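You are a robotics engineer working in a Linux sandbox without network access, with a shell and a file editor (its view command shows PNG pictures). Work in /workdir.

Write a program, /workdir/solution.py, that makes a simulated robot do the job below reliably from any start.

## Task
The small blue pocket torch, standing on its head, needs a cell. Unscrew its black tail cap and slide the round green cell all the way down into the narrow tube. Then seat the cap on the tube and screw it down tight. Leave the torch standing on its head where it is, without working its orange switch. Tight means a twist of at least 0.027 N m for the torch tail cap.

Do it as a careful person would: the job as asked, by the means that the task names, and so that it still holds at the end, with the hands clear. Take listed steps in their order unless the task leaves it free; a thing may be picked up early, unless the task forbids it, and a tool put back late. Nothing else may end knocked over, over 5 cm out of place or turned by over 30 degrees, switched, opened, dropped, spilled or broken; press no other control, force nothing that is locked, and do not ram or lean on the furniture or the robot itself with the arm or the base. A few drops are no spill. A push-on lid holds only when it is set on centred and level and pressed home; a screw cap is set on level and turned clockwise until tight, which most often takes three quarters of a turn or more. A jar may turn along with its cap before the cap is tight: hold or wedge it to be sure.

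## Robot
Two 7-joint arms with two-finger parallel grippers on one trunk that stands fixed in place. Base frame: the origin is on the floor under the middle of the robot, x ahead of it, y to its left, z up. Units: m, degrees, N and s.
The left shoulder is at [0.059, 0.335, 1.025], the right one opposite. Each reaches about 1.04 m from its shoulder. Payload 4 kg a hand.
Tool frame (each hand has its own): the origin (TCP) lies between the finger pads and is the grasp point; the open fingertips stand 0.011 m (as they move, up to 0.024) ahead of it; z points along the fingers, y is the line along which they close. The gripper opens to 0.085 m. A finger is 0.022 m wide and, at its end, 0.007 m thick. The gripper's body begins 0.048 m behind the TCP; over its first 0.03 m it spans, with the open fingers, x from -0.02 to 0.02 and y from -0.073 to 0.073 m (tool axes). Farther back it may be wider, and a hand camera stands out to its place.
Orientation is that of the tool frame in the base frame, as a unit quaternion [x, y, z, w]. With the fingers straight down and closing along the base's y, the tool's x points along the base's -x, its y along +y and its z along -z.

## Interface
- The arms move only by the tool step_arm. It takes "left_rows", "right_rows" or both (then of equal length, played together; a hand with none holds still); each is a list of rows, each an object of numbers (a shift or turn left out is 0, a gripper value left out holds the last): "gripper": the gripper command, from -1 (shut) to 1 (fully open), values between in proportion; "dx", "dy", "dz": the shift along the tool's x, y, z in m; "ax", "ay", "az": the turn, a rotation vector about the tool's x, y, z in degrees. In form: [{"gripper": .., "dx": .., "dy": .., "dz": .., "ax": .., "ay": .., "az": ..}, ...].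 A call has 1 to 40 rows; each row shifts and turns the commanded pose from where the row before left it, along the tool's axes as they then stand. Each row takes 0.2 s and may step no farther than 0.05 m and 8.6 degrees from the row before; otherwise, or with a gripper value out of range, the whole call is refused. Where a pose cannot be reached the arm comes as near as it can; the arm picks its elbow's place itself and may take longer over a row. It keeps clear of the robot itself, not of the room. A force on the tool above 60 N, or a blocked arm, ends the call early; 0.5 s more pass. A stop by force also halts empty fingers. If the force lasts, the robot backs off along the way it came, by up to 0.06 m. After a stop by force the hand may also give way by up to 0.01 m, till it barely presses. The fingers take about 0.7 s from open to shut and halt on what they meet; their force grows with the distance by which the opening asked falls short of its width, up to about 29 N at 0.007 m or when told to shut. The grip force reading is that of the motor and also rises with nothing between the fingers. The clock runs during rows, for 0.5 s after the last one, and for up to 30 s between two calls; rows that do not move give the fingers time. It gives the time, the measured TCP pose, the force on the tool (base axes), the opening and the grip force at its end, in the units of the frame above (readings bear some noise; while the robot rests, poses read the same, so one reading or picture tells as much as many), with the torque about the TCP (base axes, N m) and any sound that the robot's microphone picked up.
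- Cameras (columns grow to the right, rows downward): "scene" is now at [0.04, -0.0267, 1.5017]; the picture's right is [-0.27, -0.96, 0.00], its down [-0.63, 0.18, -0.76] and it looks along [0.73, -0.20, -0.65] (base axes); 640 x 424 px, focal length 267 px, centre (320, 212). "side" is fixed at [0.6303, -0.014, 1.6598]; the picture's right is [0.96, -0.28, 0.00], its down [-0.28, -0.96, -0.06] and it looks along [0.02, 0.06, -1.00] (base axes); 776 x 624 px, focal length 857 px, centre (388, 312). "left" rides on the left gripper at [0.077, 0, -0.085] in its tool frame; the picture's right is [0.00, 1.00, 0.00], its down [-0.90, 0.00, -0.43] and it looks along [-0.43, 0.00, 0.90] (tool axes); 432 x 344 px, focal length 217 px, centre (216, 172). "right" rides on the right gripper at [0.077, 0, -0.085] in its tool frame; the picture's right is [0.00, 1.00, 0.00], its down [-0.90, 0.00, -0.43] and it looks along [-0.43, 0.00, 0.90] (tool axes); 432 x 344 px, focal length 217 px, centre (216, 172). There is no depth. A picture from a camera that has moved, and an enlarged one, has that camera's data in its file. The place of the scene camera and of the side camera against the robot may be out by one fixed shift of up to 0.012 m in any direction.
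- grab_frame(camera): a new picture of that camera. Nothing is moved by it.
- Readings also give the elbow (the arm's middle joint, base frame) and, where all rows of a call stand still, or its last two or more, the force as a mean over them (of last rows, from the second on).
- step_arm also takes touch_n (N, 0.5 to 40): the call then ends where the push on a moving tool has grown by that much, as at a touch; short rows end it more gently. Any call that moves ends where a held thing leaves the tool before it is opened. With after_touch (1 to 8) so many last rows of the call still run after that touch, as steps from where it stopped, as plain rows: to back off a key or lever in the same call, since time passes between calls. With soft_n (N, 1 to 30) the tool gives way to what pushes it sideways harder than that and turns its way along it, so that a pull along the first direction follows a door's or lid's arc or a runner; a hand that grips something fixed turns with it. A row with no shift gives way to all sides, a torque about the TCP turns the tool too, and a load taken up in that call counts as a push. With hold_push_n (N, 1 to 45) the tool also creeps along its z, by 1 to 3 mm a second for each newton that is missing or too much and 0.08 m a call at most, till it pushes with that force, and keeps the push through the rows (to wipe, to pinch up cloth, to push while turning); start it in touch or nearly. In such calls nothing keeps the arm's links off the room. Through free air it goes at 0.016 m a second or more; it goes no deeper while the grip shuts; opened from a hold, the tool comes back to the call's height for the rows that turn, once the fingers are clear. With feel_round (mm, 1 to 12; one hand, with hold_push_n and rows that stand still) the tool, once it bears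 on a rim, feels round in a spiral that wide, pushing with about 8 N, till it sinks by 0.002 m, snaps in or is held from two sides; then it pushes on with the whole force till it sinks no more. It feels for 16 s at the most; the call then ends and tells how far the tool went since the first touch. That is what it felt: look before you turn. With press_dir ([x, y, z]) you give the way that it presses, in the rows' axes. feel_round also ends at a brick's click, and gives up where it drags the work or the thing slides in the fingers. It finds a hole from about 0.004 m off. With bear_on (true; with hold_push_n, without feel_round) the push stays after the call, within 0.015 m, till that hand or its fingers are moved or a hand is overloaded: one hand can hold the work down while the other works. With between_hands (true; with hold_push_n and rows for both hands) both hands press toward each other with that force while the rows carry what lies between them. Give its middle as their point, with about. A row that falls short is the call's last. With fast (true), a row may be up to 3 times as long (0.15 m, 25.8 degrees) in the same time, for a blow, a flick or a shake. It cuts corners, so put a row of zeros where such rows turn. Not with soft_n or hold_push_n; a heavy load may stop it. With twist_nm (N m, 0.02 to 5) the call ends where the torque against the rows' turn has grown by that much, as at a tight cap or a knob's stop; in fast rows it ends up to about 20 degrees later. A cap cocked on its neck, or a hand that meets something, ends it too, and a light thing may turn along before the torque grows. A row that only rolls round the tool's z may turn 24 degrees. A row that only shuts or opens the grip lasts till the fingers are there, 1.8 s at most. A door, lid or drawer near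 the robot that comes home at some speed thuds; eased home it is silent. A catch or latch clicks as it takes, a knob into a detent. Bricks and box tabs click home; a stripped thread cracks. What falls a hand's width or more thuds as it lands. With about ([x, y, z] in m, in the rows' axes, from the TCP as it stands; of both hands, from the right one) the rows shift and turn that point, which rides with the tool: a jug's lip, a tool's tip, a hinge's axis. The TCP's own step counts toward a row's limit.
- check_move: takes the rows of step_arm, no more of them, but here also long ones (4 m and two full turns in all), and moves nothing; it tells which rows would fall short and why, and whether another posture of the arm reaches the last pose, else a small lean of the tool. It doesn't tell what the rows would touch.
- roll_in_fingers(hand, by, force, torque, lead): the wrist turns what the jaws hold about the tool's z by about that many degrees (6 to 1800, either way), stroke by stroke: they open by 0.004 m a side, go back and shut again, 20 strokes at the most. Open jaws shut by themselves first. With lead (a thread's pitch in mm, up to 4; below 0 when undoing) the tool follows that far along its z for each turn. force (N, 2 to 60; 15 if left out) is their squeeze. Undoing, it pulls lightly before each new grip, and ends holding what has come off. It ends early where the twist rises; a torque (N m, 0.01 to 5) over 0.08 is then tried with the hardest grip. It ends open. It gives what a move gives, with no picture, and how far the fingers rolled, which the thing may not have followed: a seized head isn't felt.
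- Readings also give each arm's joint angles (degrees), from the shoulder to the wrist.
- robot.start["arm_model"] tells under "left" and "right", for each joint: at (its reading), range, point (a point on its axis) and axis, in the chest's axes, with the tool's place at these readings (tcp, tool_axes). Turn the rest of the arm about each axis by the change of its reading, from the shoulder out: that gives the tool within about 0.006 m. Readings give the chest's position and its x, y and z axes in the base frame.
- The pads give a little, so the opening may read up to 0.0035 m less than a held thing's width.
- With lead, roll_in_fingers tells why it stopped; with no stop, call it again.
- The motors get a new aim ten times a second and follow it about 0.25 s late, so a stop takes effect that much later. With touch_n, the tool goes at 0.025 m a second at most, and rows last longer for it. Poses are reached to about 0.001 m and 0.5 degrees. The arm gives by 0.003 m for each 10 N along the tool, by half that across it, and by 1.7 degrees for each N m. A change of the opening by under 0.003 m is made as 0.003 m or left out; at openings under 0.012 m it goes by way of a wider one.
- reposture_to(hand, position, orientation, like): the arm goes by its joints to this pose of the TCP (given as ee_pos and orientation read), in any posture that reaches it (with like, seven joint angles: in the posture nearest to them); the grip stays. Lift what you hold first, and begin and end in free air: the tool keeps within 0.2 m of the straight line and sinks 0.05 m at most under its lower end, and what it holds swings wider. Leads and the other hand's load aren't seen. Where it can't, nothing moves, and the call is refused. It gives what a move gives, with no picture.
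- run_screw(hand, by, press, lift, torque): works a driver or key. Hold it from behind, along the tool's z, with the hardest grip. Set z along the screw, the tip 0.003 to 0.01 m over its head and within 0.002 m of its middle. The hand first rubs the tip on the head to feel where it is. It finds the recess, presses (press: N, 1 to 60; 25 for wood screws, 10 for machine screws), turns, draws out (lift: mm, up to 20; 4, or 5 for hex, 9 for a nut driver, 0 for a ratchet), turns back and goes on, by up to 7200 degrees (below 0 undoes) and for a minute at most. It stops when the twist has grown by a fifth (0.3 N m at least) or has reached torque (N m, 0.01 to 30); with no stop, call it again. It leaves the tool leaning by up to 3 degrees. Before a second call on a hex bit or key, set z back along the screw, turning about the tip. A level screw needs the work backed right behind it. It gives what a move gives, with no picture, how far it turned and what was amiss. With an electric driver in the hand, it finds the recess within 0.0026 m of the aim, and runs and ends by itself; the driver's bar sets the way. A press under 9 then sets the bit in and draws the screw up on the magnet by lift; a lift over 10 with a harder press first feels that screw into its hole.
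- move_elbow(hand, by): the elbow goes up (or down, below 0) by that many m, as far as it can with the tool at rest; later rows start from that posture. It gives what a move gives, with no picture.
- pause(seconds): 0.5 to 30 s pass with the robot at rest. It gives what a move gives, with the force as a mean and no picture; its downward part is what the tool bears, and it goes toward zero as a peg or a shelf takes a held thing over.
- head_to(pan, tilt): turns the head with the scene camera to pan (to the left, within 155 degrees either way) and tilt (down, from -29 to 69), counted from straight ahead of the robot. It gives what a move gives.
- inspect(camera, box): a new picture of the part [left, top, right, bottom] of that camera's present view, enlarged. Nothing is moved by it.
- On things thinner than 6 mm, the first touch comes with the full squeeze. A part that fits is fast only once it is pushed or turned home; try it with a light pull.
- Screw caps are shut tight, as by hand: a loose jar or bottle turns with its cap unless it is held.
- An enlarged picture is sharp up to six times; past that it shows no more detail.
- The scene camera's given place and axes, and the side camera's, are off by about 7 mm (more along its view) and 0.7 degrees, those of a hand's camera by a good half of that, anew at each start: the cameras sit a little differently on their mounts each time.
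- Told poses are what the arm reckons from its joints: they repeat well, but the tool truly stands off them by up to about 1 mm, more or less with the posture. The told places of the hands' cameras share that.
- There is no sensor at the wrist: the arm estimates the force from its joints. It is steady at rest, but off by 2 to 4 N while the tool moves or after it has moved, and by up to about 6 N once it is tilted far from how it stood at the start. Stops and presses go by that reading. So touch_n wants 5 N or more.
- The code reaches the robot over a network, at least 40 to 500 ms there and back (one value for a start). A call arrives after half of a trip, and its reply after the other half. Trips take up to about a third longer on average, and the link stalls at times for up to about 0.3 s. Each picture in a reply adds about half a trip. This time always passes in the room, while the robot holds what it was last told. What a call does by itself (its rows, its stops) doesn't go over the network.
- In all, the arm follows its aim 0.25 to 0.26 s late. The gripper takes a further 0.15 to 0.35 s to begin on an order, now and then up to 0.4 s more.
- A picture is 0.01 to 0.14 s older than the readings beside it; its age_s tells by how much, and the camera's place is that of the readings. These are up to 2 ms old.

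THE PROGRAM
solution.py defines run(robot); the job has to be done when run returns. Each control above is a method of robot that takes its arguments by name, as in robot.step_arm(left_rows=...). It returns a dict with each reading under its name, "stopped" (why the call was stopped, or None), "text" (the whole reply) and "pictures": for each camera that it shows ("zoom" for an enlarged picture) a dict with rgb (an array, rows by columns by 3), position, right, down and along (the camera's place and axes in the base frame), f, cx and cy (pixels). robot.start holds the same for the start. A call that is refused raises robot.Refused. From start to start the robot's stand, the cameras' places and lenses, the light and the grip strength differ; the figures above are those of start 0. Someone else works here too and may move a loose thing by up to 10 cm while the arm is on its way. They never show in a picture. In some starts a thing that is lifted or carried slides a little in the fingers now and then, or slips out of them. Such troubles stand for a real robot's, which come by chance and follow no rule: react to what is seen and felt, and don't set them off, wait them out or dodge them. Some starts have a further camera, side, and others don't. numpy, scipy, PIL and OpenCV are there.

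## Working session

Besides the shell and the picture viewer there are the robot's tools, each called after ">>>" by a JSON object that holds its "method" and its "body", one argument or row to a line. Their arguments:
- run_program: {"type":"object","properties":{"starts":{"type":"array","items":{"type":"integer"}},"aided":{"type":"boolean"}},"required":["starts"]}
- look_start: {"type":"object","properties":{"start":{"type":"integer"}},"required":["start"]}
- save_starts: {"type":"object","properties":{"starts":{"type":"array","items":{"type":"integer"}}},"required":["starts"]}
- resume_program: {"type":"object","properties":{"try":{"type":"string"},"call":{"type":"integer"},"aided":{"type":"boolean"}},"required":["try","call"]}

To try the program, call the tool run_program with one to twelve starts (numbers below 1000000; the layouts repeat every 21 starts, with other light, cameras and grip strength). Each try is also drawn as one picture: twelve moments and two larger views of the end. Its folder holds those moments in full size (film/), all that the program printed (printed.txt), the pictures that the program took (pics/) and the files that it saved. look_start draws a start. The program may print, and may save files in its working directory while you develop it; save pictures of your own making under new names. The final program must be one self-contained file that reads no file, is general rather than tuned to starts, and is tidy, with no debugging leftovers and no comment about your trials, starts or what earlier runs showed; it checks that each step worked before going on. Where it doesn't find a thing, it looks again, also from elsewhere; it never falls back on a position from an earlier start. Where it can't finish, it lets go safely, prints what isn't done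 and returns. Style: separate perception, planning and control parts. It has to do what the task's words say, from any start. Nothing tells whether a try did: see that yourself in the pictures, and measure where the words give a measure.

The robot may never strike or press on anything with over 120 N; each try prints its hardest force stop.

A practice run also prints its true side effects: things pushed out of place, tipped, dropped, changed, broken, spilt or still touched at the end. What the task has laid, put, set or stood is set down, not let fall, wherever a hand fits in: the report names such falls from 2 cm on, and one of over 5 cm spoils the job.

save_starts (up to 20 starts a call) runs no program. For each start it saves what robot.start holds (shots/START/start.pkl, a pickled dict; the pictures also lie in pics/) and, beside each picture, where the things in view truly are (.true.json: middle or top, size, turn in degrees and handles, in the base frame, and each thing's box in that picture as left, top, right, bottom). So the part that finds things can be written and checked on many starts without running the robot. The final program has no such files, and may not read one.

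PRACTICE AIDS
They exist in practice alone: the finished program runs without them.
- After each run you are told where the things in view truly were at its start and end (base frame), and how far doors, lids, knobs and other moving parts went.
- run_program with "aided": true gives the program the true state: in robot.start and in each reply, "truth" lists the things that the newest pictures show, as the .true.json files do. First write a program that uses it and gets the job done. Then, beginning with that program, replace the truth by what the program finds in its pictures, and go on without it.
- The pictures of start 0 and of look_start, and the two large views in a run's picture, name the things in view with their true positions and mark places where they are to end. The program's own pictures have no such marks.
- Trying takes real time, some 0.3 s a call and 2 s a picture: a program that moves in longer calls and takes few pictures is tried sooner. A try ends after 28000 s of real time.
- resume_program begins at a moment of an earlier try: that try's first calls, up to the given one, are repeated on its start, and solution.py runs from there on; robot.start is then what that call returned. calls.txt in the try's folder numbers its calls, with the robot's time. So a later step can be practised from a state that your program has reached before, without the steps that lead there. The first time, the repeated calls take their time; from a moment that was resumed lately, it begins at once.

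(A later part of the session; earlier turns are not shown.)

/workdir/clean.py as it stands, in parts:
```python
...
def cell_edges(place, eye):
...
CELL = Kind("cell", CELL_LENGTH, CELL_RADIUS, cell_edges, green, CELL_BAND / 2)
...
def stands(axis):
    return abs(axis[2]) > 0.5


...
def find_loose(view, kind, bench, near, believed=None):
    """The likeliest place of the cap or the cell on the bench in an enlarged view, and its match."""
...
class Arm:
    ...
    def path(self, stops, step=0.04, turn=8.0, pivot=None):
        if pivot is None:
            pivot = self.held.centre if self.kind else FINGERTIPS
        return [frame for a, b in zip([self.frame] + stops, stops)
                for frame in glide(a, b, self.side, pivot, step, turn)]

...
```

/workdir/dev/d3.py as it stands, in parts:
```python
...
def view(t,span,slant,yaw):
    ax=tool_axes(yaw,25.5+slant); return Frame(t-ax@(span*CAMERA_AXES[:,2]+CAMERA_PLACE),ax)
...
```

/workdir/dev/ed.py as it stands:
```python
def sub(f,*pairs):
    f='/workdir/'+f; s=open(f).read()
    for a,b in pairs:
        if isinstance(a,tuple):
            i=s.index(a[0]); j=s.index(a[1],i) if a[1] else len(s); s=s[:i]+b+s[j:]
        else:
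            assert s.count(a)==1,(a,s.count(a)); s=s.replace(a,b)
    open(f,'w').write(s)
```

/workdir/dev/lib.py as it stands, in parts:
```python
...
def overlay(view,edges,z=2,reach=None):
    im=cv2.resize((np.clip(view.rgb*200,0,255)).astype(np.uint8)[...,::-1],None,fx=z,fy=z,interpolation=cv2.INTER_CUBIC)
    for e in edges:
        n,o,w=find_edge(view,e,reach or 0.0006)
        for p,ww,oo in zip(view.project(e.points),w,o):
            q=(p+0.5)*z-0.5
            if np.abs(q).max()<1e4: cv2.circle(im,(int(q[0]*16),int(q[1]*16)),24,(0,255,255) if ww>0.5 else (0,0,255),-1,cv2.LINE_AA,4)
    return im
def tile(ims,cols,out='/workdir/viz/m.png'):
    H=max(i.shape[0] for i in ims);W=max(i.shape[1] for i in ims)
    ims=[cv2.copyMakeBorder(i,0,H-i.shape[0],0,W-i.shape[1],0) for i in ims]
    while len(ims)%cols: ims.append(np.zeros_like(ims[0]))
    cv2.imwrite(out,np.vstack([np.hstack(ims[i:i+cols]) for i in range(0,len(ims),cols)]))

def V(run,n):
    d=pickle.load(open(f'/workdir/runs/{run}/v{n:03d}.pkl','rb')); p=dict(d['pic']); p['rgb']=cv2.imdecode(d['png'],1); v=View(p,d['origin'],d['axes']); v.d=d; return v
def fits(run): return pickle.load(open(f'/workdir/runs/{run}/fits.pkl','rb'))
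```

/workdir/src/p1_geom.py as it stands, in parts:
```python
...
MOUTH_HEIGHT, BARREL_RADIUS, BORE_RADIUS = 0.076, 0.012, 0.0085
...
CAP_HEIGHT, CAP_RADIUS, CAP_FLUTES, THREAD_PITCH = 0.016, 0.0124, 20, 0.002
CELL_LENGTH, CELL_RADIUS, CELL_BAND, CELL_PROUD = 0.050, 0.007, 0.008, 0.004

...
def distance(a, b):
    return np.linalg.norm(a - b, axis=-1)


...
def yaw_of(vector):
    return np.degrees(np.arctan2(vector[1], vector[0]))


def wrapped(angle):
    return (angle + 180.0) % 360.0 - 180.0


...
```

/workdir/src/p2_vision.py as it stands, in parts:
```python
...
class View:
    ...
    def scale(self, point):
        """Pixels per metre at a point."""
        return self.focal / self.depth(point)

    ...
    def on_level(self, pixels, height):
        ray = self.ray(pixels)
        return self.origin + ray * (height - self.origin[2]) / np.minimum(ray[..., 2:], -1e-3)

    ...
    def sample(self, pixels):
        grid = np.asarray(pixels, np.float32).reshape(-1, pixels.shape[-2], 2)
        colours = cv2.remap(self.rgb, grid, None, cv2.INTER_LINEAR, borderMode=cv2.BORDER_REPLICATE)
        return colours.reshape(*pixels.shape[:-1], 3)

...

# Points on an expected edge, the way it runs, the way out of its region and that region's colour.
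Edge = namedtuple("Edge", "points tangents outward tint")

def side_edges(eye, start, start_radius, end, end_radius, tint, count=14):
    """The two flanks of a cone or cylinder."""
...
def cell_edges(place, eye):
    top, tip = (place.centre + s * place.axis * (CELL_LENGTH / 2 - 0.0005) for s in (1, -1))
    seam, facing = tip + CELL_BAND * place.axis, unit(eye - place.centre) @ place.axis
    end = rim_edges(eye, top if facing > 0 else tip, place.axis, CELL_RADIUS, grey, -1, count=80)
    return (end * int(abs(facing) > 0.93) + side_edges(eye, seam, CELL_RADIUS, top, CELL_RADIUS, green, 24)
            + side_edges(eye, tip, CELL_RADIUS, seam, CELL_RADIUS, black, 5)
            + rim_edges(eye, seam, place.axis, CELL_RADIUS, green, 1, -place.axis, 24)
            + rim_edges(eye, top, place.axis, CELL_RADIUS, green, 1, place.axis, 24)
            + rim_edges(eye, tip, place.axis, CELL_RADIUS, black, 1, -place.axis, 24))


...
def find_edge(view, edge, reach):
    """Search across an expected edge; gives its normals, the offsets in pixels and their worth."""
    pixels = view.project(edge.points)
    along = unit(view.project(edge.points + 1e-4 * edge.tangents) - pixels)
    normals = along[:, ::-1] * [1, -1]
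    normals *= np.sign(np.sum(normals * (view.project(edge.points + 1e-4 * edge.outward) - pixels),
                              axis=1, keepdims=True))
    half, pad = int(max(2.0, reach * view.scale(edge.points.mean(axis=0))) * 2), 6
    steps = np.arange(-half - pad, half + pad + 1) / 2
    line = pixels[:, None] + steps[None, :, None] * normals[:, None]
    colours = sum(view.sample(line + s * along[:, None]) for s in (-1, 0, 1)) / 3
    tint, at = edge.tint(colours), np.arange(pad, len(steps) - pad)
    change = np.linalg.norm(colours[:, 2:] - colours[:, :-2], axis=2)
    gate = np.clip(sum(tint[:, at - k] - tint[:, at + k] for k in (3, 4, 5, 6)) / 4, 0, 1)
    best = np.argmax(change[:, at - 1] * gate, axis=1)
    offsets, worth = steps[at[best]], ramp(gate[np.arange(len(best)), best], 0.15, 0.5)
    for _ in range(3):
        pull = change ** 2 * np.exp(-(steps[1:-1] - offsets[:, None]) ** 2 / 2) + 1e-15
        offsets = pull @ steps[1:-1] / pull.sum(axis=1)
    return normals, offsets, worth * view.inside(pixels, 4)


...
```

View /workdir/viz/m.png

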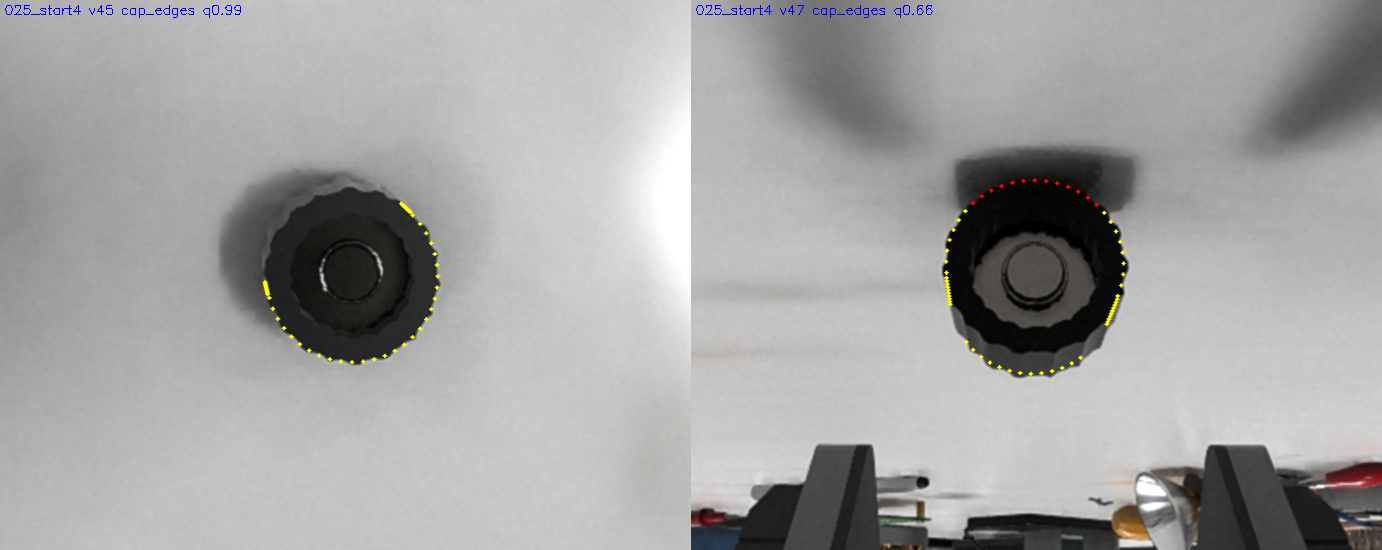

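```bash
cd /workdir/dev; cat > ev1.py <<'E'
from lib import *
# lying / standing cell: all study views where the truth is near the picture's middle
out=[]
for run in sorted(os.listdir('/workdir/runs')):
    if not os.path.exists(f'/workdir/runs/{run}/fits.pkl') or int(run[:3])<22: continue
    ns=sorted({f[0][0] for f in fits(run) if f[2]=='cell_edges' and f[5]=='study'})
    if run=='024_start6': ns=ns[::12]
    if run=='024_start3': ns=ns[::3]
    for n in ns:
        v=V(run,n); t=v.d['truth'].get('rechargeable cell')
        if not t: continue
        c=np.array(t['centre']); bench=v.d['mouth'][2]-MOUTH_HEIGHT
        mid=v.on_level((v.size-1)/2,bench+0.007)
        p,m=find_loose(v,CELL,bench,mid)
        err=distance(p.centre[:2],c[:2])*1000 if p else -1
        stand=c[2]>0.775
        ae=abs(wrapped(yaw_of(p.axis)-t['yaw']-180)) if p and not stands(p.axis) else (p and p.axis[2])
        out.append((run,n,stand,round(distance(mid[:2],c[:2])*1000),round(m,2),round(err,1),ae and round(ae)))
near=[o for o in out if o[3]<40]
L=[o for o in near if not o[2]]
print('lying',len(L),np.percentile([o[4] for o in L],[0,5,25,50,75]),'bad',[o for o in L if o[4]<0.62 or o[5]>7 or o[6]>5])
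print('standing',[o for o in near if o[2]])
print('far',sorted([o for o in out if o[3]>=40],key=lambda o:-o[4])[:8])
E
python ev1.py; python - <<'E'
from ed import sub
sub('src/p1_geom.py',("0.050, 0.007, 0.008, 0.004","0.050, 0.007, 0.0098, 0.004"))
E
python ev1.py; python - <<'E'
from ed import sub
sub('src/p2_vision.py',
("""# Points on an expected edge, the way it runs, the way out of its region and that region's colour.
Edge = namedtuple("Edge", "points tangents outward tint")""",
"""# Points on an expected edge, the way it runs, the way out of its region, that region's colour,
# and whether it may have white lettering on it.
Edge = namedtuple("Edge", "points tangents outward tint lettered", defaults=[False])"""),
("""    return (end * int(abs(facing) > 0.93) + side_edges(eye, seam, CELL_RADIUS, top, CELL_RADIUS, green, 24)
            + side_edges(eye, tip, CELL_RADIUS, seam, CELL_RADIUS, black, 5)
""","""    flanks = (side_edges(eye, seam, CELL_RADIUS, top, CELL_RADIUS, green, 24)
              + side_edges(eye, tip, CELL_RADIUS, seam, CELL_RADIUS, black, 5))
    return (end * int(abs(facing) > 0.93) + [edge._replace(lettered=edge.tint is green) for edge in flanks]
"""),
("""    half, pad = int(max(2.0, reach * view.scale(edge.points.mean(axis=0))) * 2), 6
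""","""    scale = view.scale(edge.points.mean(axis=0))
    half, pad = int(max(2.0, reach * scale) * 2), 6
"""),
("""    colours = sum(view.sample(line + s * along[:, None]) for s in (-1, 0, 1)) / 3
""","""    strip, blend = (np.linspace(-0.002, 0.002, 11) * scale, np.min) if edge.lettered else ((-1, 0, 1), np.mean)
    colours = blend([view.sample(line + s * along[:, None]) for s in strip], axis=0)
"""))
E
python ev1.py
```

```text
lying 212 [0.18 0.22 0.48 0.56 0.78] bad [('024_start3', 49, np.False_, 4, 0.49, np.float64(0.5), 3), ('024_start3', 56, np.False_, 4, 0.45, np.float64(0.6), 3), ('024_start3', 62, np.False_, 1, 0.54, np.float64(0.8), 1), ('024_start3', 76, np.False_, 4, 0.49, np.float64(0.6), 3), ('024_start3', 83, np.False_, 4, 0.48, np.float64(0.5), 3), ('024_start3', 89, np.False_, 1, 0.53, np.float64(1.1), 1), ('024_start3', 103, np.False_, 4, 0.48, np.float64(0.5), 3), ('024_start3', 110, np.False_, 5, 0.46, np.float64(0.7), 3), ('024_start3', 116, np.False_, 2, 0.53, np.float64(0.9), 1), ('024_start3', 130, np.False_, 4, 0.46, np.float64(0.8), 3), ('024_start3', 137, np.False_, 4, 0.43, np.float64(1.0), 3), ('024_start3', 143, np.False_, 2, 0.53, np.float64(1.0), 1), ('024_start4', 37, np.False_, 19, 0.21, np.float64(5.4), 1), ('024_start4', 41, np.False_, 1, 0.36, np.float64(0.8), 0), ('024_start4', 48, np.False_, 15, 0.53, np.float64(2.6), 0), ('024_start4', 55, np.False_, 16, 0.22, np.float64(12.1), 1), ('024_start4', 65, np.False_, 19, 0.21, np.float64(6.4), 3), ('024_start4', 68, np.False_, 2, 0.35, np.float64(0.5), 0), ('024_start4', 75, np.False_, 15, 0.53, np.float64(1.6), 0), ('024_start4', 82, np.False_, 15, 0.22, np.float64(11.5), 1), ('024_start4', 92, np.False_, 18, 0.19, np.float64(6.1), 1), ('024_start4', 96, np.False_, 2, 0.37, np.float64(0.7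), 0), ('024_start4', 103, np.False_, 15, 0.53, np.float64(1.7), 0), ('024_start4', 111, np.False_, 14, 0.23, np.float64(10.9), 1), ('024_start4', 121, np.False_, 18, 0.19, np.float64(6.4), 0), ('024_start4', 125, np.False_, 1, 0.38, np.float64(0.9), 0), ('024_start4', 131, np.False_, 15, 0.53, np.float64(1.7), 0), ('024_start4', 138, np.False_, 14, 0.22, np.float64(10.8), 1), ('024_start4', 148, np.False_, 19, 0.19, np.float64(5.4), 1), ('024_start4', 152, np.False_, 2, 0.35, np.float64(0.8), 0), ('024_start4', 159, np.False_, 14, 0.51, np.float64(1.9), 0), ('024_start4', 167, np.False_, 14, 0.25, np.float64(9.4), 1), ('024_start4', 177, np.False_, 18, 0.2, np.float64(7.3), 2), ('024_start4', 181, np.False_, 1, 0.36, np.float64(0.8), 0), ('024_start4', 187, np.False_, 15, 0.53, np.float64(2.1), 0), ('024_start4', 194, np.False_, 15, 0.24, np.float64(10.6), 1), ('024_start4', 204, np.False_, 18, 0.18, np.float64(6.3), 0), ('024_start4', 208, np.False_, 2, 0.37, np.float64(0.7), 0), ('024_start4', 215, np.False_, 11, 0.52, np.float64(2.1), 0), ('024_start4', 223, np.False_, 14, 0.24, np.float64(18.6), 179), ('024_start4', 233, np.False_, 19, 0.22, np.float64(4.9), 2), ('024_start4', 237, np.False_, 1, 0.29, np.float64(2.0), 0), ('024_start4', 244, np.False_, 16, 0.52, np.float64(2.3), 0), ('024_start4', 250, np.False_, 15, 0.23, np.float64(11.2), 1), ('024_start4', 260, np.False_, 19, 0.21, np.float64(7.5), 2), ('024_start4', 264, np.False_, 2, 0.36, np.float64(0.9), 0), ('024_start4', 271, np.False_, 16, 0.52, np.float64(2.2), 0), ('024_start4', 279, np.False_, 15, 0.22, np.float64(11.8), 1), ('024_start4', 289, np.False_, 19, 0.21, np.float64(5.3), 2), ('024_start4', 293, np.False_, 2, 0.36, np.float64(0.6), 0), ('024_start4', 300, np.False_, 16, 0.52, np.float64(1.7),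 0), ('024_start4', 306, np.False_, 15, 0.22, np.float64(11.3), 1), ('024_start4', 316, np.False_, 18, 0.19, np.float64(6.2), 1), ('024_start4', 320, np.False_, 1, 0.36, np.float64(0.7), 0), ('024_start4', 327, np.False_, 15, 0.51, np.float64(1.6), 0), ('024_start4', 335, np.False_, 15, 0.22, np.float64(10.9), 1), ('024_start7', 24, np.False_, 7, 0.5, np.float64(4.5), 0), ('024_start7', 26, np.False_, 7, 0.51, np.float64(11.2), 180), ('024_start7', 30, np.False_, 8, 0.49, np.float64(4.3), 0), ('024_start7', 32, np.False_, 8, 0.5, np.float64(4.3), 0), ('024_start7', 36, np.False_, 8, 0.49, np.float64(11.0), 180), ('024_start7', 38, np.False_, 8, 0.5, np.float64(4.3), 0), ('024_start7', 42, np.False_, 9, 0.48, np.float64(4.5), 0), ('024_start7', 44, np.False_, 8, 0.48, np.float64(11.3), 180), ('024_start7', 48, np.False_, 8, 0.5, np.float64(4.5), 0), ('024_start7', 50, np.False_, 8, 0.49, np.float64(4.4), 0), ('024_start7', 54, np.False_, 8, 0.51, np.float64(4.6), 0), ('024_start7', 56, np.False_, 7, 0.52, np.float64(4.6), 0), ('024_start7', 60, np.False_, 8, 0.49, np.float64(11.2), 180), ('024_start7', 62, np.False_, 8, 0.5, np.float64(11.3), 180), ('024_start7', 66, np.False_, 7, 0.5, np.float64(11.1), 180), ('024_start7', 68, np.False_, 7, 0.51, np.float64(11.0), 180), ('024_start7', 72, np.False_, 8, 0.49, np.float64(11.1), 180), ('024_start7', 74, np.False_, 8, 0.49, np.float64(4.2), 0), ('024_start7', 78, np.False_, 7, 0.5, np.float64(4.3), 0), ('024_start7', 80, np.False_, 8, 0.51, np.float64(4.4), 0), ('024_start7', 84, np.False_, 7, 0.5, np.float64(11.1), 180), ('024_start7', 86, np.False_, 7, 0.5, np.float64(4.4), 0), ('024_start7', 90, np.False_, 8, 0.51, np.float64(4.5), 0), ('024_start7', 92, np.False_, 7, 0.5, np.float64(11.2), 180), ('025_start3', 21, np.False_,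 5, 0.59, np.float64(1.4), 0), ('025_start3', 23, np.False_, 4, 0.57, np.float64(1.3), 0), ('025_start3', 26, np.False_, 10, 0.59, np.float64(2.9), 0), ('025_start3', 28, np.False_, 10, 0.59, np.float64(2.8), 0), ('025_start3', 32, np.False_, 6, 0.61, np.float64(1.9), 0), ('025_start3', 33, np.False_, 2, 0.56, np.float64(1.6), 0), ('025_start3', 34, np.False_, 2, 0.53, np.float64(0.8), 0), ('025_start3', 40, np.False_, 0, 0.55, np.float64(0.9), 0), ('025_start3', 43, np.False_, 5, 0.55, np.float64(0.9), 0), ('025_start3', 45, np.False_, 5, 0.57, np.float64(0.9), 0), ('025_start3', 48, np.False_, 3, 0.46, np.float64(0.9), 1), ('025_start3', 50, np.False_, 1, 0.43, np.float64(0.9), 1), ('025_start3', 53, np.False_, 6, 0.53, np.float64(1.2), 0), ('025_start3', 55, np.False_, 6, 0.53, np.float64(1.2), 0), ('025_start3', 58, np.False_, 3, 0.53, np.float64(2.2), 0), ('025_start3', 60, np.False_, 2, 0.53, np.float64(2.2), 0), ('025_start3', 63, np.False_, 2, 0.47, np.float64(1.1), 0), ('025_start3', 65, np.False_, 1, 0.5, np.float64(1.1), 0), ('025_start3', 74, np.False_, 1, 0.52, np.float64(0.2), 0), ('025_start3', 79, np.False_, 1, 0.49, np.float64(1.6), 0), ('025_start3', 82, np.False_, 7, 0.43, np.float64(2.3), 0), ('025_start3', 84, np.False_, 6, 0.44, np.float64(2.3), 0), ('025_start3', 86, np.False_, 9, 0.59, np.float64(2.3), 1), ('025_start3', 89, np.False_, 2, 0.47, np.float64(1.4), 0), ('025_start3', 92, np.False_, 6, 0.45, np.float64(2.2), 0), ('025_start3', 94, np.False_, 6, 0.44, np.float64(2.2), 0), ('025_start3', 96, np.False_, 9, 0.59, np.float64(2.2), 1), ('025_start3', 99, np.False_, 2, 0.48, np.float64(1.4), 0), ('025_start3', 102, np.False_, 7, 0.43, np.float64(2.3), 0), ('025_start3', 104, np.False_, 6, 0.43, np.float64(2.3), 0), ('025_start3', 107, np.False_,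 2, 0.46, np.float64(1.3), 0), ('025_start6', 22, np.False_, 5, 0.59, np.float64(0.5), 0), ('025_start6', 24, np.False_, 4, 0.59, np.float64(0.5), 0), ('025_start7', 26, np.False_, 4, 0.61, np.float64(2.7), 0), ('027_start8', 22, np.False_, 4, 0.44, np.float64(0.1), 1), ('027_start8', 24, np.False_, 4, 0.42, np.float64(0.1), 0), ('027_start8', 28, np.False_, 2, 0.53, np.float64(0.1), 0)]
standing [('025_start6', 40, np.True_, 12, 0.4, np.float64(2.5), 1), ('025_start6', 42, np.True_, 10, 0.39, np.float64(7.4), -1), ('025_start6', 48, np.True_, 12, 0.51, np.float64(6.6), -1), ('025_start6', 50, np.True_, 11, 0.53, np.float64(6.7), -1), ('025_start6', 53, np.True_, 11, 0.48, np.float64(7.2), -1), ('025_start6', 55, np.True_, 10, 0.45, np.float64(7.2), -1), ('025_start6', 60, np.True_, 8, 0.18, np.float64(5.3), -1), ('025_start6', 62, np.True_, 8, 0.15, np.float64(5.3), -1), ('025_start6', 65, np.True_, 10, 0.32, np.float64(6.3), -1), ('025_start6', 67, np.True_, 10, 0.33, np.float64(6.3), -1), ('025_start6', 79, np.True_, 10, 0.33, np.float64(6.1), -1), ('025_start6', 81, np.True_, 9, 0.38, np.float64(6.2), -1), ('025_start6', 87, np.True_, 11, 0.49, np.float64(5.6), -1), ('025_start6', 89, np.True_, 9, 0.49, np.float64(5.6), -1), ('025_start6', 92, np.True_, 10, 0.48, np.float64(6.5), -1), ('025_start6', 94, np.True_, 10, 0.49, np.float64(6.6), -1), ('025_start6', 99, np.True_, 7, 0.16, np.float64(5.4), -1), ('025_start6', 101, np.True_, 8, 0.17, np.float64(1.6), 1), ('025_start6', 104, np.True_, 10, 0.37, np.float64(5.9), -1), ('025_start6', 106, np.True_, 9, 0.34, np.float64(6.0), -1), ('025_start6', 118, np.True_, 9, 0.36, np.float64(6.3), -1), ('025_start6', 120, np.True_, 9, 0.37, np.float64(6.3), -1), ('025_start6', 126, np.True_, 11, 0.53, np.float64(5.8), -1), ('025_start6',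 128, np.True_, 10, 0.51, np.float64(5.9), -1), ('025_start6', 131, np.True_, 11, 0.46, np.float64(6.7), -1), ('025_start6', 133, np.True_, 9, 0.43, np.float64(6.7), -1), ('025_start6', 138, np.True_, 7, 0.18, np.float64(5.3), -1), ('025_start6', 142, np.True_, 9, 0.36, np.float64(5.4), -1), ('025_start6', 144, np.True_, 9, 0.34, np.float64(5.3), -1), ('025_start6', 156, np.True_, 10, 0.38, np.float64(6.4), -1), ('025_start6', 158, np.True_, 9, 0.39, np.float64(6.4), -1), ('025_start6', 164, np.True_, 11, 0.51, np.float64(6.1), -1), ('025_start6', 166, np.True_, 10, 0.48, np.float64(6.2), -1), ('025_start6', 169, np.True_, 11, 0.49, np.float64(7.0), -1), ('025_start6', 171, np.True_, 10, 0.47, np.float64(7.1), -1), ('025_start6', 176, np.True_, 8, 0.17, np.float64(1.2), 1), ('025_start6', 178, np.True_, 7, 0.17, np.float64(5.1), -1), ('025_start6', 181, np.True_, 10, 0.35, np.float64(6.8), -1), ('025_start6', 183, np.True_, 9, 0.35, np.float64(6.7), -1)]
far [('025_start6', 19, np.False_, 64, 0.2, np.float64(7.2), 0), ('022_start4', 18, np.False_, 62, 0.0, -1, None), ('025_start3', 18, np.False_, 67, 0.0, -1, None), ('025_start4', 19, np.False_, 62, 0.0, -1, None), ('027_start9', 18, np.False_, 65, 0.0, -1, None)]
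lying 212 [0.19 0.23 0.53 0.67 0.87] bad [('024_start3', 49, np.False_, 4, 0.58, np.float64(0.6), 3), ('024_start3', 56, np.False_, 4, 0.54, np.float64(0.7), 3), ('024_start3', 62, np.False_, 1, 0.6, np.float64(0.8), 1), ('024_start3', 76, np.False_, 4, 0.59, np.float64(0.7), 3), ('024_start3', 83, np.False_, 4, 0.59, np.float64(0.6), 3), ('024_start3', 89, np.False_, 1, 0.6, np.float64(1.1), 1), ('024_start3', 103, np.False_, 4, 0.57, np.float64(0.6), 3), ('024_start3', 110, np.False_, 5, 0.55, np.float64(0.8), 3), ('024_start3', 130, np.False_, 4, 0.54, np.float64(0.9), 3), ('024_start3', 137, np.False_, 4, 0.55, np.float64(1.0), 3), ('024_start3', 143, np.False_, 2, 0.6, np.float64(1.0), 1), ('024_start4', 37, np.False_, 19, 0.2, np.float64(5.5), 1), ('024_start4', 41, np.False_, 1, 0.46, np.float64(0.8), 0), ('024_start4', 48, np.False_, 15, 0.56, np.float64(2.6), 0), ('024_start4', 55, np.False_, 16, 0.24, np.float64(21.0), 179), ('024_start4', 65, np.False_, 19, 0.22, np.float64(6.7), 2), ('024_start4', 68, np.False_, 2, 0.46, np.float64(0.5), 0), ('024_start4', 75, np.False_, 15, 0.58, np.float64(1.6), 0), ('024_start4', 82, np.False_, 15, 0.23, np.float64(11.5), 1), ('024_start4', 92, np.False_, 18, 0.2, np.float64(14.4), 179), ('024_start4', 96, np.False_, 2, 0.48, np.float64(0.6), 0), ('024_start4', 103, np.False_, 15, 0.58, np.float64(1.7), 0), ('024_start4', 111, np.False_, 14, 0.23, np.float64(10.9), 1), ('024_start4', 121, np.False_, 18, 0.2, np.float64(19.6), 178), ('024_start4', 125, np.False_, 1, 0.46, np.float64(0.9), 0), ('024_start4', 131, np.False_, 15, 0.57, np.float64(1.7), 0), ('024_start4', 138, np.False_, 14, 0.23, np.float64(10.8), 1), ('024_start4', 148, np.False_, 19, 0.2, np.float64(5.3), 1), ('024_start4', 152, np.False_, 2, 0.44, np.float64(0.8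), 0), ('024_start4', 159, np.False_, 14, 0.55, np.float64(1.9), 0), ('024_start4', 167, np.False_, 14, 0.25, np.float64(19.5), 179), ('024_start4', 177, np.False_, 18, 0.2, np.float64(19.4), 178), ('024_start4', 181, np.False_, 1, 0.46, np.float64(0.8), 0), ('024_start4', 187, np.False_, 15, 0.57, np.float64(2.1), 0), ('024_start4', 194, np.False_, 15, 0.24, np.float64(19.8), 179), ('024_start4', 204, np.False_, 18, 0.21, np.float64(6.7), 1), ('024_start4', 208, np.False_, 2, 0.45, np.float64(0.6), 0), ('024_start4', 215, np.False_, 11, 0.58, np.float64(2.1), 0), ('024_start4', 223, np.False_, 14, 0.25, np.float64(10.1), 1), ('024_start4', 233, np.False_, 19, 0.21, np.float64(5.0), 1), ('024_start4', 237, np.False_, 1, 0.45, np.float64(0.8), 0), ('024_start4', 244, np.False_, 16, 0.57, np.float64(2.3), 0), ('024_start4', 250, np.False_, 15, 0.25, np.float64(11.2), 1), ('024_start4', 260, np.False_, 19, 0.19, np.float64(19.3), 178), ('024_start4', 264, np.False_, 2, 0.46, np.float64(0.8), 0), ('024_start4', 271, np.False_, 16, 0.58, np.float64(2.2), 0), ('024_start4', 279, np.False_, 15, 0.24, np.float64(11.8), 1), ('024_start4', 289, np.False_, 19, 0.21, np.float64(7.1), 3), ('024_start4', 293, np.False_, 2, 0.48, np.float64(0.5), 0), ('024_start4', 300, np.False_, 16, 0.57, np.float64(1.8), 0), ('024_start4', 306, np.False_, 15, 0.24, np.float64(11.3), 1), ('024_start4', 316, np.False_, 18, 0.2, np.float64(7.8), 2), ('024_start4', 320, np.False_, 1, 0.48, np.float64(0.7), 0), ('024_start4', 327, np.False_, 15, 0.57, np.float64(1.6), 0), ('024_start4', 335, np.False_, 15, 0.24, np.float64(19.7), 179), ('024_start7', 24, np.False_, 7, 0.53, np.float64(4.5), 0), ('024_start7', 26, np.False_, 7, 0.54, np.float64(4.5), 0), ('024_start7', 30, np.False_, 8, 0.48, np.float64(12.8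), 180), ('024_start7', 32, np.False_, 8, 0.49, np.float64(4.3), 0), ('024_start7', 36, np.False_, 8, 0.51, np.float64(12.7), 180), ('024_start7', 38, np.False_, 8, 0.52, np.float64(4.3), 0), ('024_start7', 42, np.False_, 9, 0.48, np.float64(4.5), 0), ('024_start7', 44, np.False_, 8, 0.48, np.float64(4.5), 0), ('024_start7', 48, np.False_, 8, 0.51, np.float64(4.5), 0), ('024_start7', 50, np.False_, 8, 0.5, np.float64(4.4), 0), ('024_start7', 54, np.False_, 8, 0.56, np.float64(4.6), 0), ('024_start7', 56, np.False_, 7, 0.53, np.float64(4.6), 0), ('024_start7', 60, np.False_, 8, 0.48, np.float64(4.3), 0), ('024_start7', 62, np.False_, 8, 0.5, np.float64(4.4), 0), ('024_start7', 66, np.False_, 7, 0.51, np.float64(4.2), 0), ('024_start7', 68, np.False_, 7, 0.52, np.float64(12.7), 180), ('024_start7', 72, np.False_, 8, 0.5, np.float64(4.2), 0), ('024_start7', 74, np.False_, 8, 0.48, np.float64(4.2), 0), ('024_start7', 78, np.False_, 7, 0.52, np.float64(4.3), 0), ('024_start7', 80, np.False_, 8, 0.54, np.float64(4.4), 0), ('024_start7', 84, np.False_, 7, 0.53, np.float64(4.3), 0), ('024_start7', 86, np.False_, 7, 0.53, np.float64(4.4), 0), ('024_start7', 90, np.False_, 8, 0.51, np.float64(4.5), 0), ('024_start7', 92, np.False_, 7, 0.5, np.float64(12.9), 180), ('025_start3', 48, np.False_, 3, 0.59, np.float64(1.1), 1), ('025_start3', 50, np.False_, 1, 0.57, np.float64(1.0), 1), ('025_start3', 58, np.False_, 3, 0.61, np.float64(2.0), 0), ('025_start3', 60, np.False_, 2, 0.6, np.float64(2.0), 0), ('025_start3', 79, np.False_, 1, 0.58, np.float64(1.6), 0), ('025_start3', 82, np.False_, 7, 0.56, np.float64(2.2), 0), ('025_start3', 84, np.False_, 6, 0.54, np.float64(2.2), 0), ('025_start3', 89, np.False_, 2, 0.58, np.float64(1.3), 0), ('025_start3', 92, np.False_, 6, 0.54, np.float64(2.2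), 0), ('025_start3', 94, np.False_, 6, 0.57, np.float64(2.2), 0), ('025_start3', 99, np.False_, 2, 0.58, np.float64(1.4), 0), ('025_start3', 102, np.False_, 7, 0.53, np.float64(2.2), 0), ('025_start3', 104, np.False_, 6, 0.53, np.float64(2.2), 0), ('025_start3', 107, np.False_, 2, 0.56, np.float64(1.2), 0), ('027_start8', 22, np.False_, 4, 0.61, np.float64(0.4), 1), ('027_start8', 24, np.False_, 4, 0.55, np.float64(0.3), 1), ('027_start8', 28, np.False_, 2, 0.58, np.float64(0.2), 1)]
standing [('025_start6', 40, np.True_, 12, 0.45, np.float64(1.6), 1), ('025_start6', 42, np.True_, 10, 0.43, np.float64(1.7), 1), ('025_start6', 48, np.True_, 12, 0.54, np.float64(1.7), 1), ('025_start6', 50, np.True_, 11, 0.56, np.float64(1.8), 1), ('025_start6', 53, np.True_, 11, 0.49, np.float64(1.5), 1), ('025_start6', 55, np.True_, 10, 0.46, np.float64(1.4), 1), ('025_start6', 60, np.True_, 8, 0.18, np.float64(6.0), -1), ('025_start6', 62, np.True_, 8, 0.14, np.float64(1.3), 1), ('025_start6', 65, np.True_, 10, 0.34, np.float64(7.1), -1), ('025_start6', 67, np.True_, 10, 0.33, np.float64(7.1), -1), ('025_start6', 79, np.True_, 10, 0.38, np.float64(0.8), 1), ('025_start6', 81, np.True_, 9, 0.37, np.float64(0.8), 1), ('025_start6', 87, np.True_, 11, 0.55, np.float64(1.5), 1), ('025_start6', 89, np.True_, 9, 0.55, np.float64(1.5), 1), ('025_start6', 92, np.True_, 10, 0.47, np.float64(0.9), 1), ('025_start6', 94, np.True_, 10, 0.49, np.float64(0.9), 1), ('025_start6', 99, np.True_, 7, 0.16, np.float64(1.6), 1), ('025_start6', 101, np.True_, 8, 0.18, np.float64(1.7), 1), ('025_start6', 104, np.True_, 10, 0.35, np.float64(6.4), -1), ('025_start6', 106, np.True_, 9, 0.34, np.float64(6.6), -1), ('025_start6', 118, np.True_, 9, 0.37, np.float64(0.9), 1), ('025_start6', 120, np.True_, 9, 0.36, np.float64(0.9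), 1), ('025_start6', 126, np.True_, 11, 0.54, np.float64(1.7), 1), ('025_start6', 128, np.True_, 10, 0.53, np.float64(1.7), 1), ('025_start6', 131, np.True_, 11, 0.48, np.float64(1.1), 1), ('025_start6', 133, np.True_, 9, 0.44, np.float64(1.0), 1), ('025_start6', 138, np.True_, 7, 0.17, np.float64(6.0), -1), ('025_start6', 142, np.True_, 9, 0.34, np.float64(1.8), 1), ('025_start6', 144, np.True_, 9, 0.34, np.float64(5.9), -1), ('025_start6', 156, np.True_, 10, 0.41, np.float64(1.0), 1), ('025_start6', 158, np.True_, 9, 0.41, np.float64(1.0), 1), ('025_start6', 164, np.True_, 11, 0.54, np.float64(1.5), 1), ('025_start6', 166, np.True_, 10, 0.51, np.float64(1.5), 1), ('025_start6', 169, np.True_, 11, 0.5, np.float64(1.4), 1), ('025_start6', 171, np.True_, 10, 0.5, np.float64(1.4), 1), ('025_start6', 176, np.True_, 8, 0.18, np.float64(5.8), -1), ('025_start6', 178, np.True_, 7, 0.17, np.float64(5.9), -1), ('025_start6', 181, np.True_, 10, 0.3, np.float64(2.2), 1), ('025_start6', 183, np.True_, 9, 0.31, np.float64(2.1), 1)]
far [('025_start6', 19, np.False_, 64, 0.2, np.float64(8.1), 0), ('022_start4', 18, np.False_, 62, 0.0, -1, None), ('025_start3', 18, np.False_, 67, 0.0, -1, None), ('025_start4', 19, np.False_, 62, 0.0, -1, None), ('027_start9', 18, np.False_, 65, 0.0, -1, None)]
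lying 212 [0.2  0.22 0.59 0.81 0.93] bad [('024_start4', 37, np.False_, 19, 0.2, np.float64(19.2), 1), ('024_start4', 41, np.False_, 1, 0.51, np.float64(0.8), 0), ('024_start4', 48, np.False_, 15, 0.56, np.float64(2.6), 0), ('024_start4', 55, np.False_, 16, 0.22, np.float64(21.0), 179), ('024_start4', 65, np.False_, 19, 0.22, np.float64(5.8), 4), ('024_start4', 68, np.False_, 2, 0.5, np.float64(0.4), 0), ('024_start4', 75, np.False_, 15, 0.56, np.float64(1.7), 0), ('024_start4', 82, np.False_, 15, 0.22, np.float64(20.4), 179), ('024_start4', 92, np.False_, 18, 0.23, np.float64(4.7), 3), ('024_start4', 96, np.False_, 2, 0.53, np.float64(0.6), 0), ('024_start4', 103, np.False_, 15, 0.57, np.float64(1.7), 0), ('024_start4', 111, np.False_, 14, 0.23, np.float64(20.3), 180), ('024_start4', 121, np.False_, 18, 0.22, np.float64(19.4), 1), ('024_start4', 125, np.False_, 1, 0.52, np.float64(0.8), 1), ('024_start4', 131, np.False_, 15, 0.56, np.float64(1.7), 0), ('024_start4', 138, np.False_, 14, 0.23, np.float64(10.7), 1), ('024_start4', 148, np.False_, 19, 0.2, np.float64(4.2), 3), ('024_start4', 152, np.False_, 2, 0.49, np.float64(0.8), 0), ('024_start4', 159, np.False_, 14, 0.54, np.float64(1.9), 0), ('024_start4', 167, np.False_, 14, 0.24, np.float64(9.4), 0), ('024_start4', 177, np.False_, 18, 0.22, np.float64(19.3), 1), ('024_start4', 181, np.False_, 1, 0.52, np.float64(0.8), 0), ('024_start4', 187, np.False_, 15, 0.56, np.float64(2.1), 0), ('024_start4', 194, np.False_, 15, 0.23, np.float64(10.5), 0), ('024_start4', 204, np.False_, 18, 0.22, np.float64(19.3), 1), ('024_start4', 208, np.False_, 2, 0.49, np.float64(0.6), 0), ('024_start4', 215, np.False_, 11, 0.56, np.float64(2.1), 0), ('024_start4', 223, np.False_, 14, 0.23, np.float64(10.1), 0), ('024_start4', 233, np.False_,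 19, 0.26, np.float64(6.7), 2), ('024_start4', 237, np.False_, 1, 0.51, np.float64(0.8), 0), ('024_start4', 244, np.False_, 16, 0.56, np.float64(2.3), 0), ('024_start4', 250, np.False_, 15, 0.23, np.float64(11.2), 0), ('024_start4', 260, np.False_, 19, 0.23, np.float64(5.0), 2), ('024_start4', 264, np.False_, 2, 0.51, np.float64(0.8), 0), ('024_start4', 271, np.False_, 16, 0.57, np.float64(2.2), 0), ('024_start4', 279, np.False_, 15, 0.22, np.float64(16.4), 97), ('024_start4', 289, np.False_, 19, 0.22, np.float64(5.3), 2), ('024_start4', 293, np.False_, 2, 0.52, np.float64(0.5), 0), ('024_start4', 300, np.False_, 16, 0.56, np.float64(1.8), 0), ('024_start4', 306, np.False_, 15, 0.22, np.float64(20.1), 179), ('024_start4', 316, np.False_, 18, 0.22, np.float64(7.3), 3), ('024_start4', 320, np.False_, 1, 0.52, np.float64(0.6), 0), ('024_start4', 327, np.False_, 15, 0.56, np.float64(1.6), 0), ('024_start4', 335, np.False_, 15, 0.22, np.float64(19.7), 179), ('024_start7', 30, np.False_, 8, 0.59, np.float64(4.3), 0), ('024_start7', 32, np.False_, 8, 0.59, np.float64(4.3), 0), ('024_start7', 36, np.False_, 8, 0.61, np.float64(4.3), 0), ('024_start7', 38, np.False_, 8, 0.61, np.float64(4.3), 0), ('024_start7', 42, np.False_, 9, 0.58, np.float64(13.0), 180), ('024_start7', 44, np.False_, 8, 0.59, np.float64(4.5), 0), ('024_start7', 50, np.False_, 8, 0.61, np.float64(4.4), 0), ('024_start7', 60, np.False_, 8, 0.59, np.float64(4.3), 0), ('024_start7', 62, np.False_, 8, 0.59, np.float64(4.4), 0), ('024_start7', 72, np.False_, 8, 0.59, np.float64(12.8), 180), ('024_start7', 74, np.False_, 8, 0.59, np.float64(4.2), 0), ('024_start7', 90, np.False_, 8, 0.59, np.float64(4.4), 0), ('024_start7', 92, np.False_, 7, 0.59, np.float64(4.4), 0), ('025_start3', 82, np.False_, 7, 0.57, np.float64(2.2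), 1), ('025_start3', 84, np.False_, 6, 0.55, np.float64(2.2), 1), ('025_start3', 89, np.False_, 2, 0.59, np.float64(1.3), 0), ('025_start3', 92, np.False_, 6, 0.56, np.float64(2.1), 1), ('025_start3', 94, np.False_, 6, 0.58, np.float64(2.2), 1), ('025_start3', 102, np.False_, 7, 0.53, np.float64(2.2), 0), ('025_start3', 104, np.False_, 6, 0.55, np.float64(2.2), 0), ('025_start3', 107, np.False_, 2, 0.58, np.float64(1.2), 0)]
standing [('025_start6', 40, np.True_, 12, 0.44, np.float64(1.6), 1), ('025_start6', 42, np.True_, 10, 0.46, np.float64(1.7), 1), ('025_start6', 48, np.True_, 12, 0.59, np.float64(1.7), 1), ('025_start6', 50, np.True_, 11, 0.64, np.float64(1.8), 1), ('025_start6', 53, np.True_, 11, 0.57, np.float64(1.4), 1), ('025_start6', 55, np.True_, 10, 0.56, np.float64(1.4), 1), ('025_start6', 60, np.True_, 8, 0.24, np.float64(5.9), -1), ('025_start6', 62, np.True_, 8, 0.16, np.float64(6.1), -1), ('025_start6', 65, np.True_, 10, 0.43, np.float64(6.9), -1), ('025_start6', 67, np.True_, 10, 0.46, np.float64(6.9), -1), ('025_start6', 79, np.True_, 10, 0.4, np.float64(0.8), 1), ('025_start6', 81, np.True_, 9, 0.35, np.float64(0.8), 1), ('025_start6', 87, np.True_, 11, 0.59, np.float64(1.5), 1), ('025_start6', 89, np.True_, 9, 0.59, np.float64(1.5), 1), ('025_start6', 92, np.True_, 10, 0.58, np.float64(0.9), 1), ('025_start6', 94, np.True_, 10, 0.61, np.float64(0.9), 1), ('025_start6', 99, np.True_, 7, 0.18, np.float64(1.6), 1), ('025_start6', 101, np.True_, 8, 0.23, np.float64(1.7), 1), ('025_start6', 104, np.True_, 10, 0.48, np.float64(6.4), -1), ('025_start6', 106, np.True_, 9, 0.45, np.float64(6.4), -1), ('025_start6', 118, np.True_, 9, 0.37, np.float64(0.9), 1), ('025_start6', 120, np.True_, 9, 0.41, np.float64(0.9), 1), ('025_start6', 126, np.True_, 11, 0.59,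 np.float64(1.6), 1), ('025_start6', 128, np.True_, 10, 0.58, np.float64(1.7), 1), ('025_start6', 131, np.True_, 11, 0.59, np.float64(1.1), 1), ('025_start6', 133, np.True_, 9, 0.54, np.float64(1.0), 1), ('025_start6', 138, np.True_, 7, 0.2, np.float64(2.1), 1), ('025_start6', 142, np.True_, 9, 0.44, np.float64(6.0), -1), ('025_start6', 144, np.True_, 9, 0.42, np.float64(6.0), -1), ('025_start6', 156, np.True_, 10, 0.44, np.float64(1.0), 1), ('025_start6', 158, np.True_, 9, 0.4, np.float64(1.0), 1), ('025_start6', 164, np.True_, 11, 0.58, np.float64(1.5), 1), ('025_start6', 166, np.True_, 10, 0.57, np.float64(1.5), 1), ('025_start6', 169, np.True_, 11, 0.6, np.float64(1.4), 1), ('025_start6', 171, np.True_, 10, 0.61, np.float64(1.4), 1), ('025_start6', 176, np.True_, 8, 0.23, np.float64(1.1), 1), ('025_start6', 178, np.True_, 7, 0.21, np.float64(1.1), 1), ('025_start6', 181, np.True_, 10, 0.43, np.float64(7.3), -1), ('025_start6', 183, np.True_, 9, 0.44, np.float64(7.2), -1)]
far [('025_start6', 19, np.False_, 64, 0.18, np.float64(8.0), 0), ('022_start4', 18, np.False_, 62, 0.0, -1, None), ('025_start3', 18, np.False_, 67, 0.0, -1, None), ('025_start4', 19, np.False_, 62, 0.0, -1, None), ('027_start9', 18, np.False_, 65, 0.0, -1, None)]
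```

```bash
cd /workdir/dev; cat > sh2.py <<'E'
from lib import *
ims=[]
for a in sys.argv[2:]:
    run,n=a.split(':'); v=V(run,int(n)); bench=v.d['mouth'][2]-MOUTH_HEIGHT
    p,m=find_loose(v,CELL,bench,v.on_level((v.size-1)/2,bench+0.007))
    im=overlay(v,cell_edges(p,v.origin) if p else [],float(sys.argv[1])); cv2.putText(im,f"{a} q{m:.2f}",(4,14),0,0.45,(255,0,0),1); ims.append(im)
tile(ims,3)
E
python sh2.py 1.2 024_start7:42 025_start6:65 024_start4:41 024_start4:48 025_start3:102 025_start6:118
```

```text
(no output)
```

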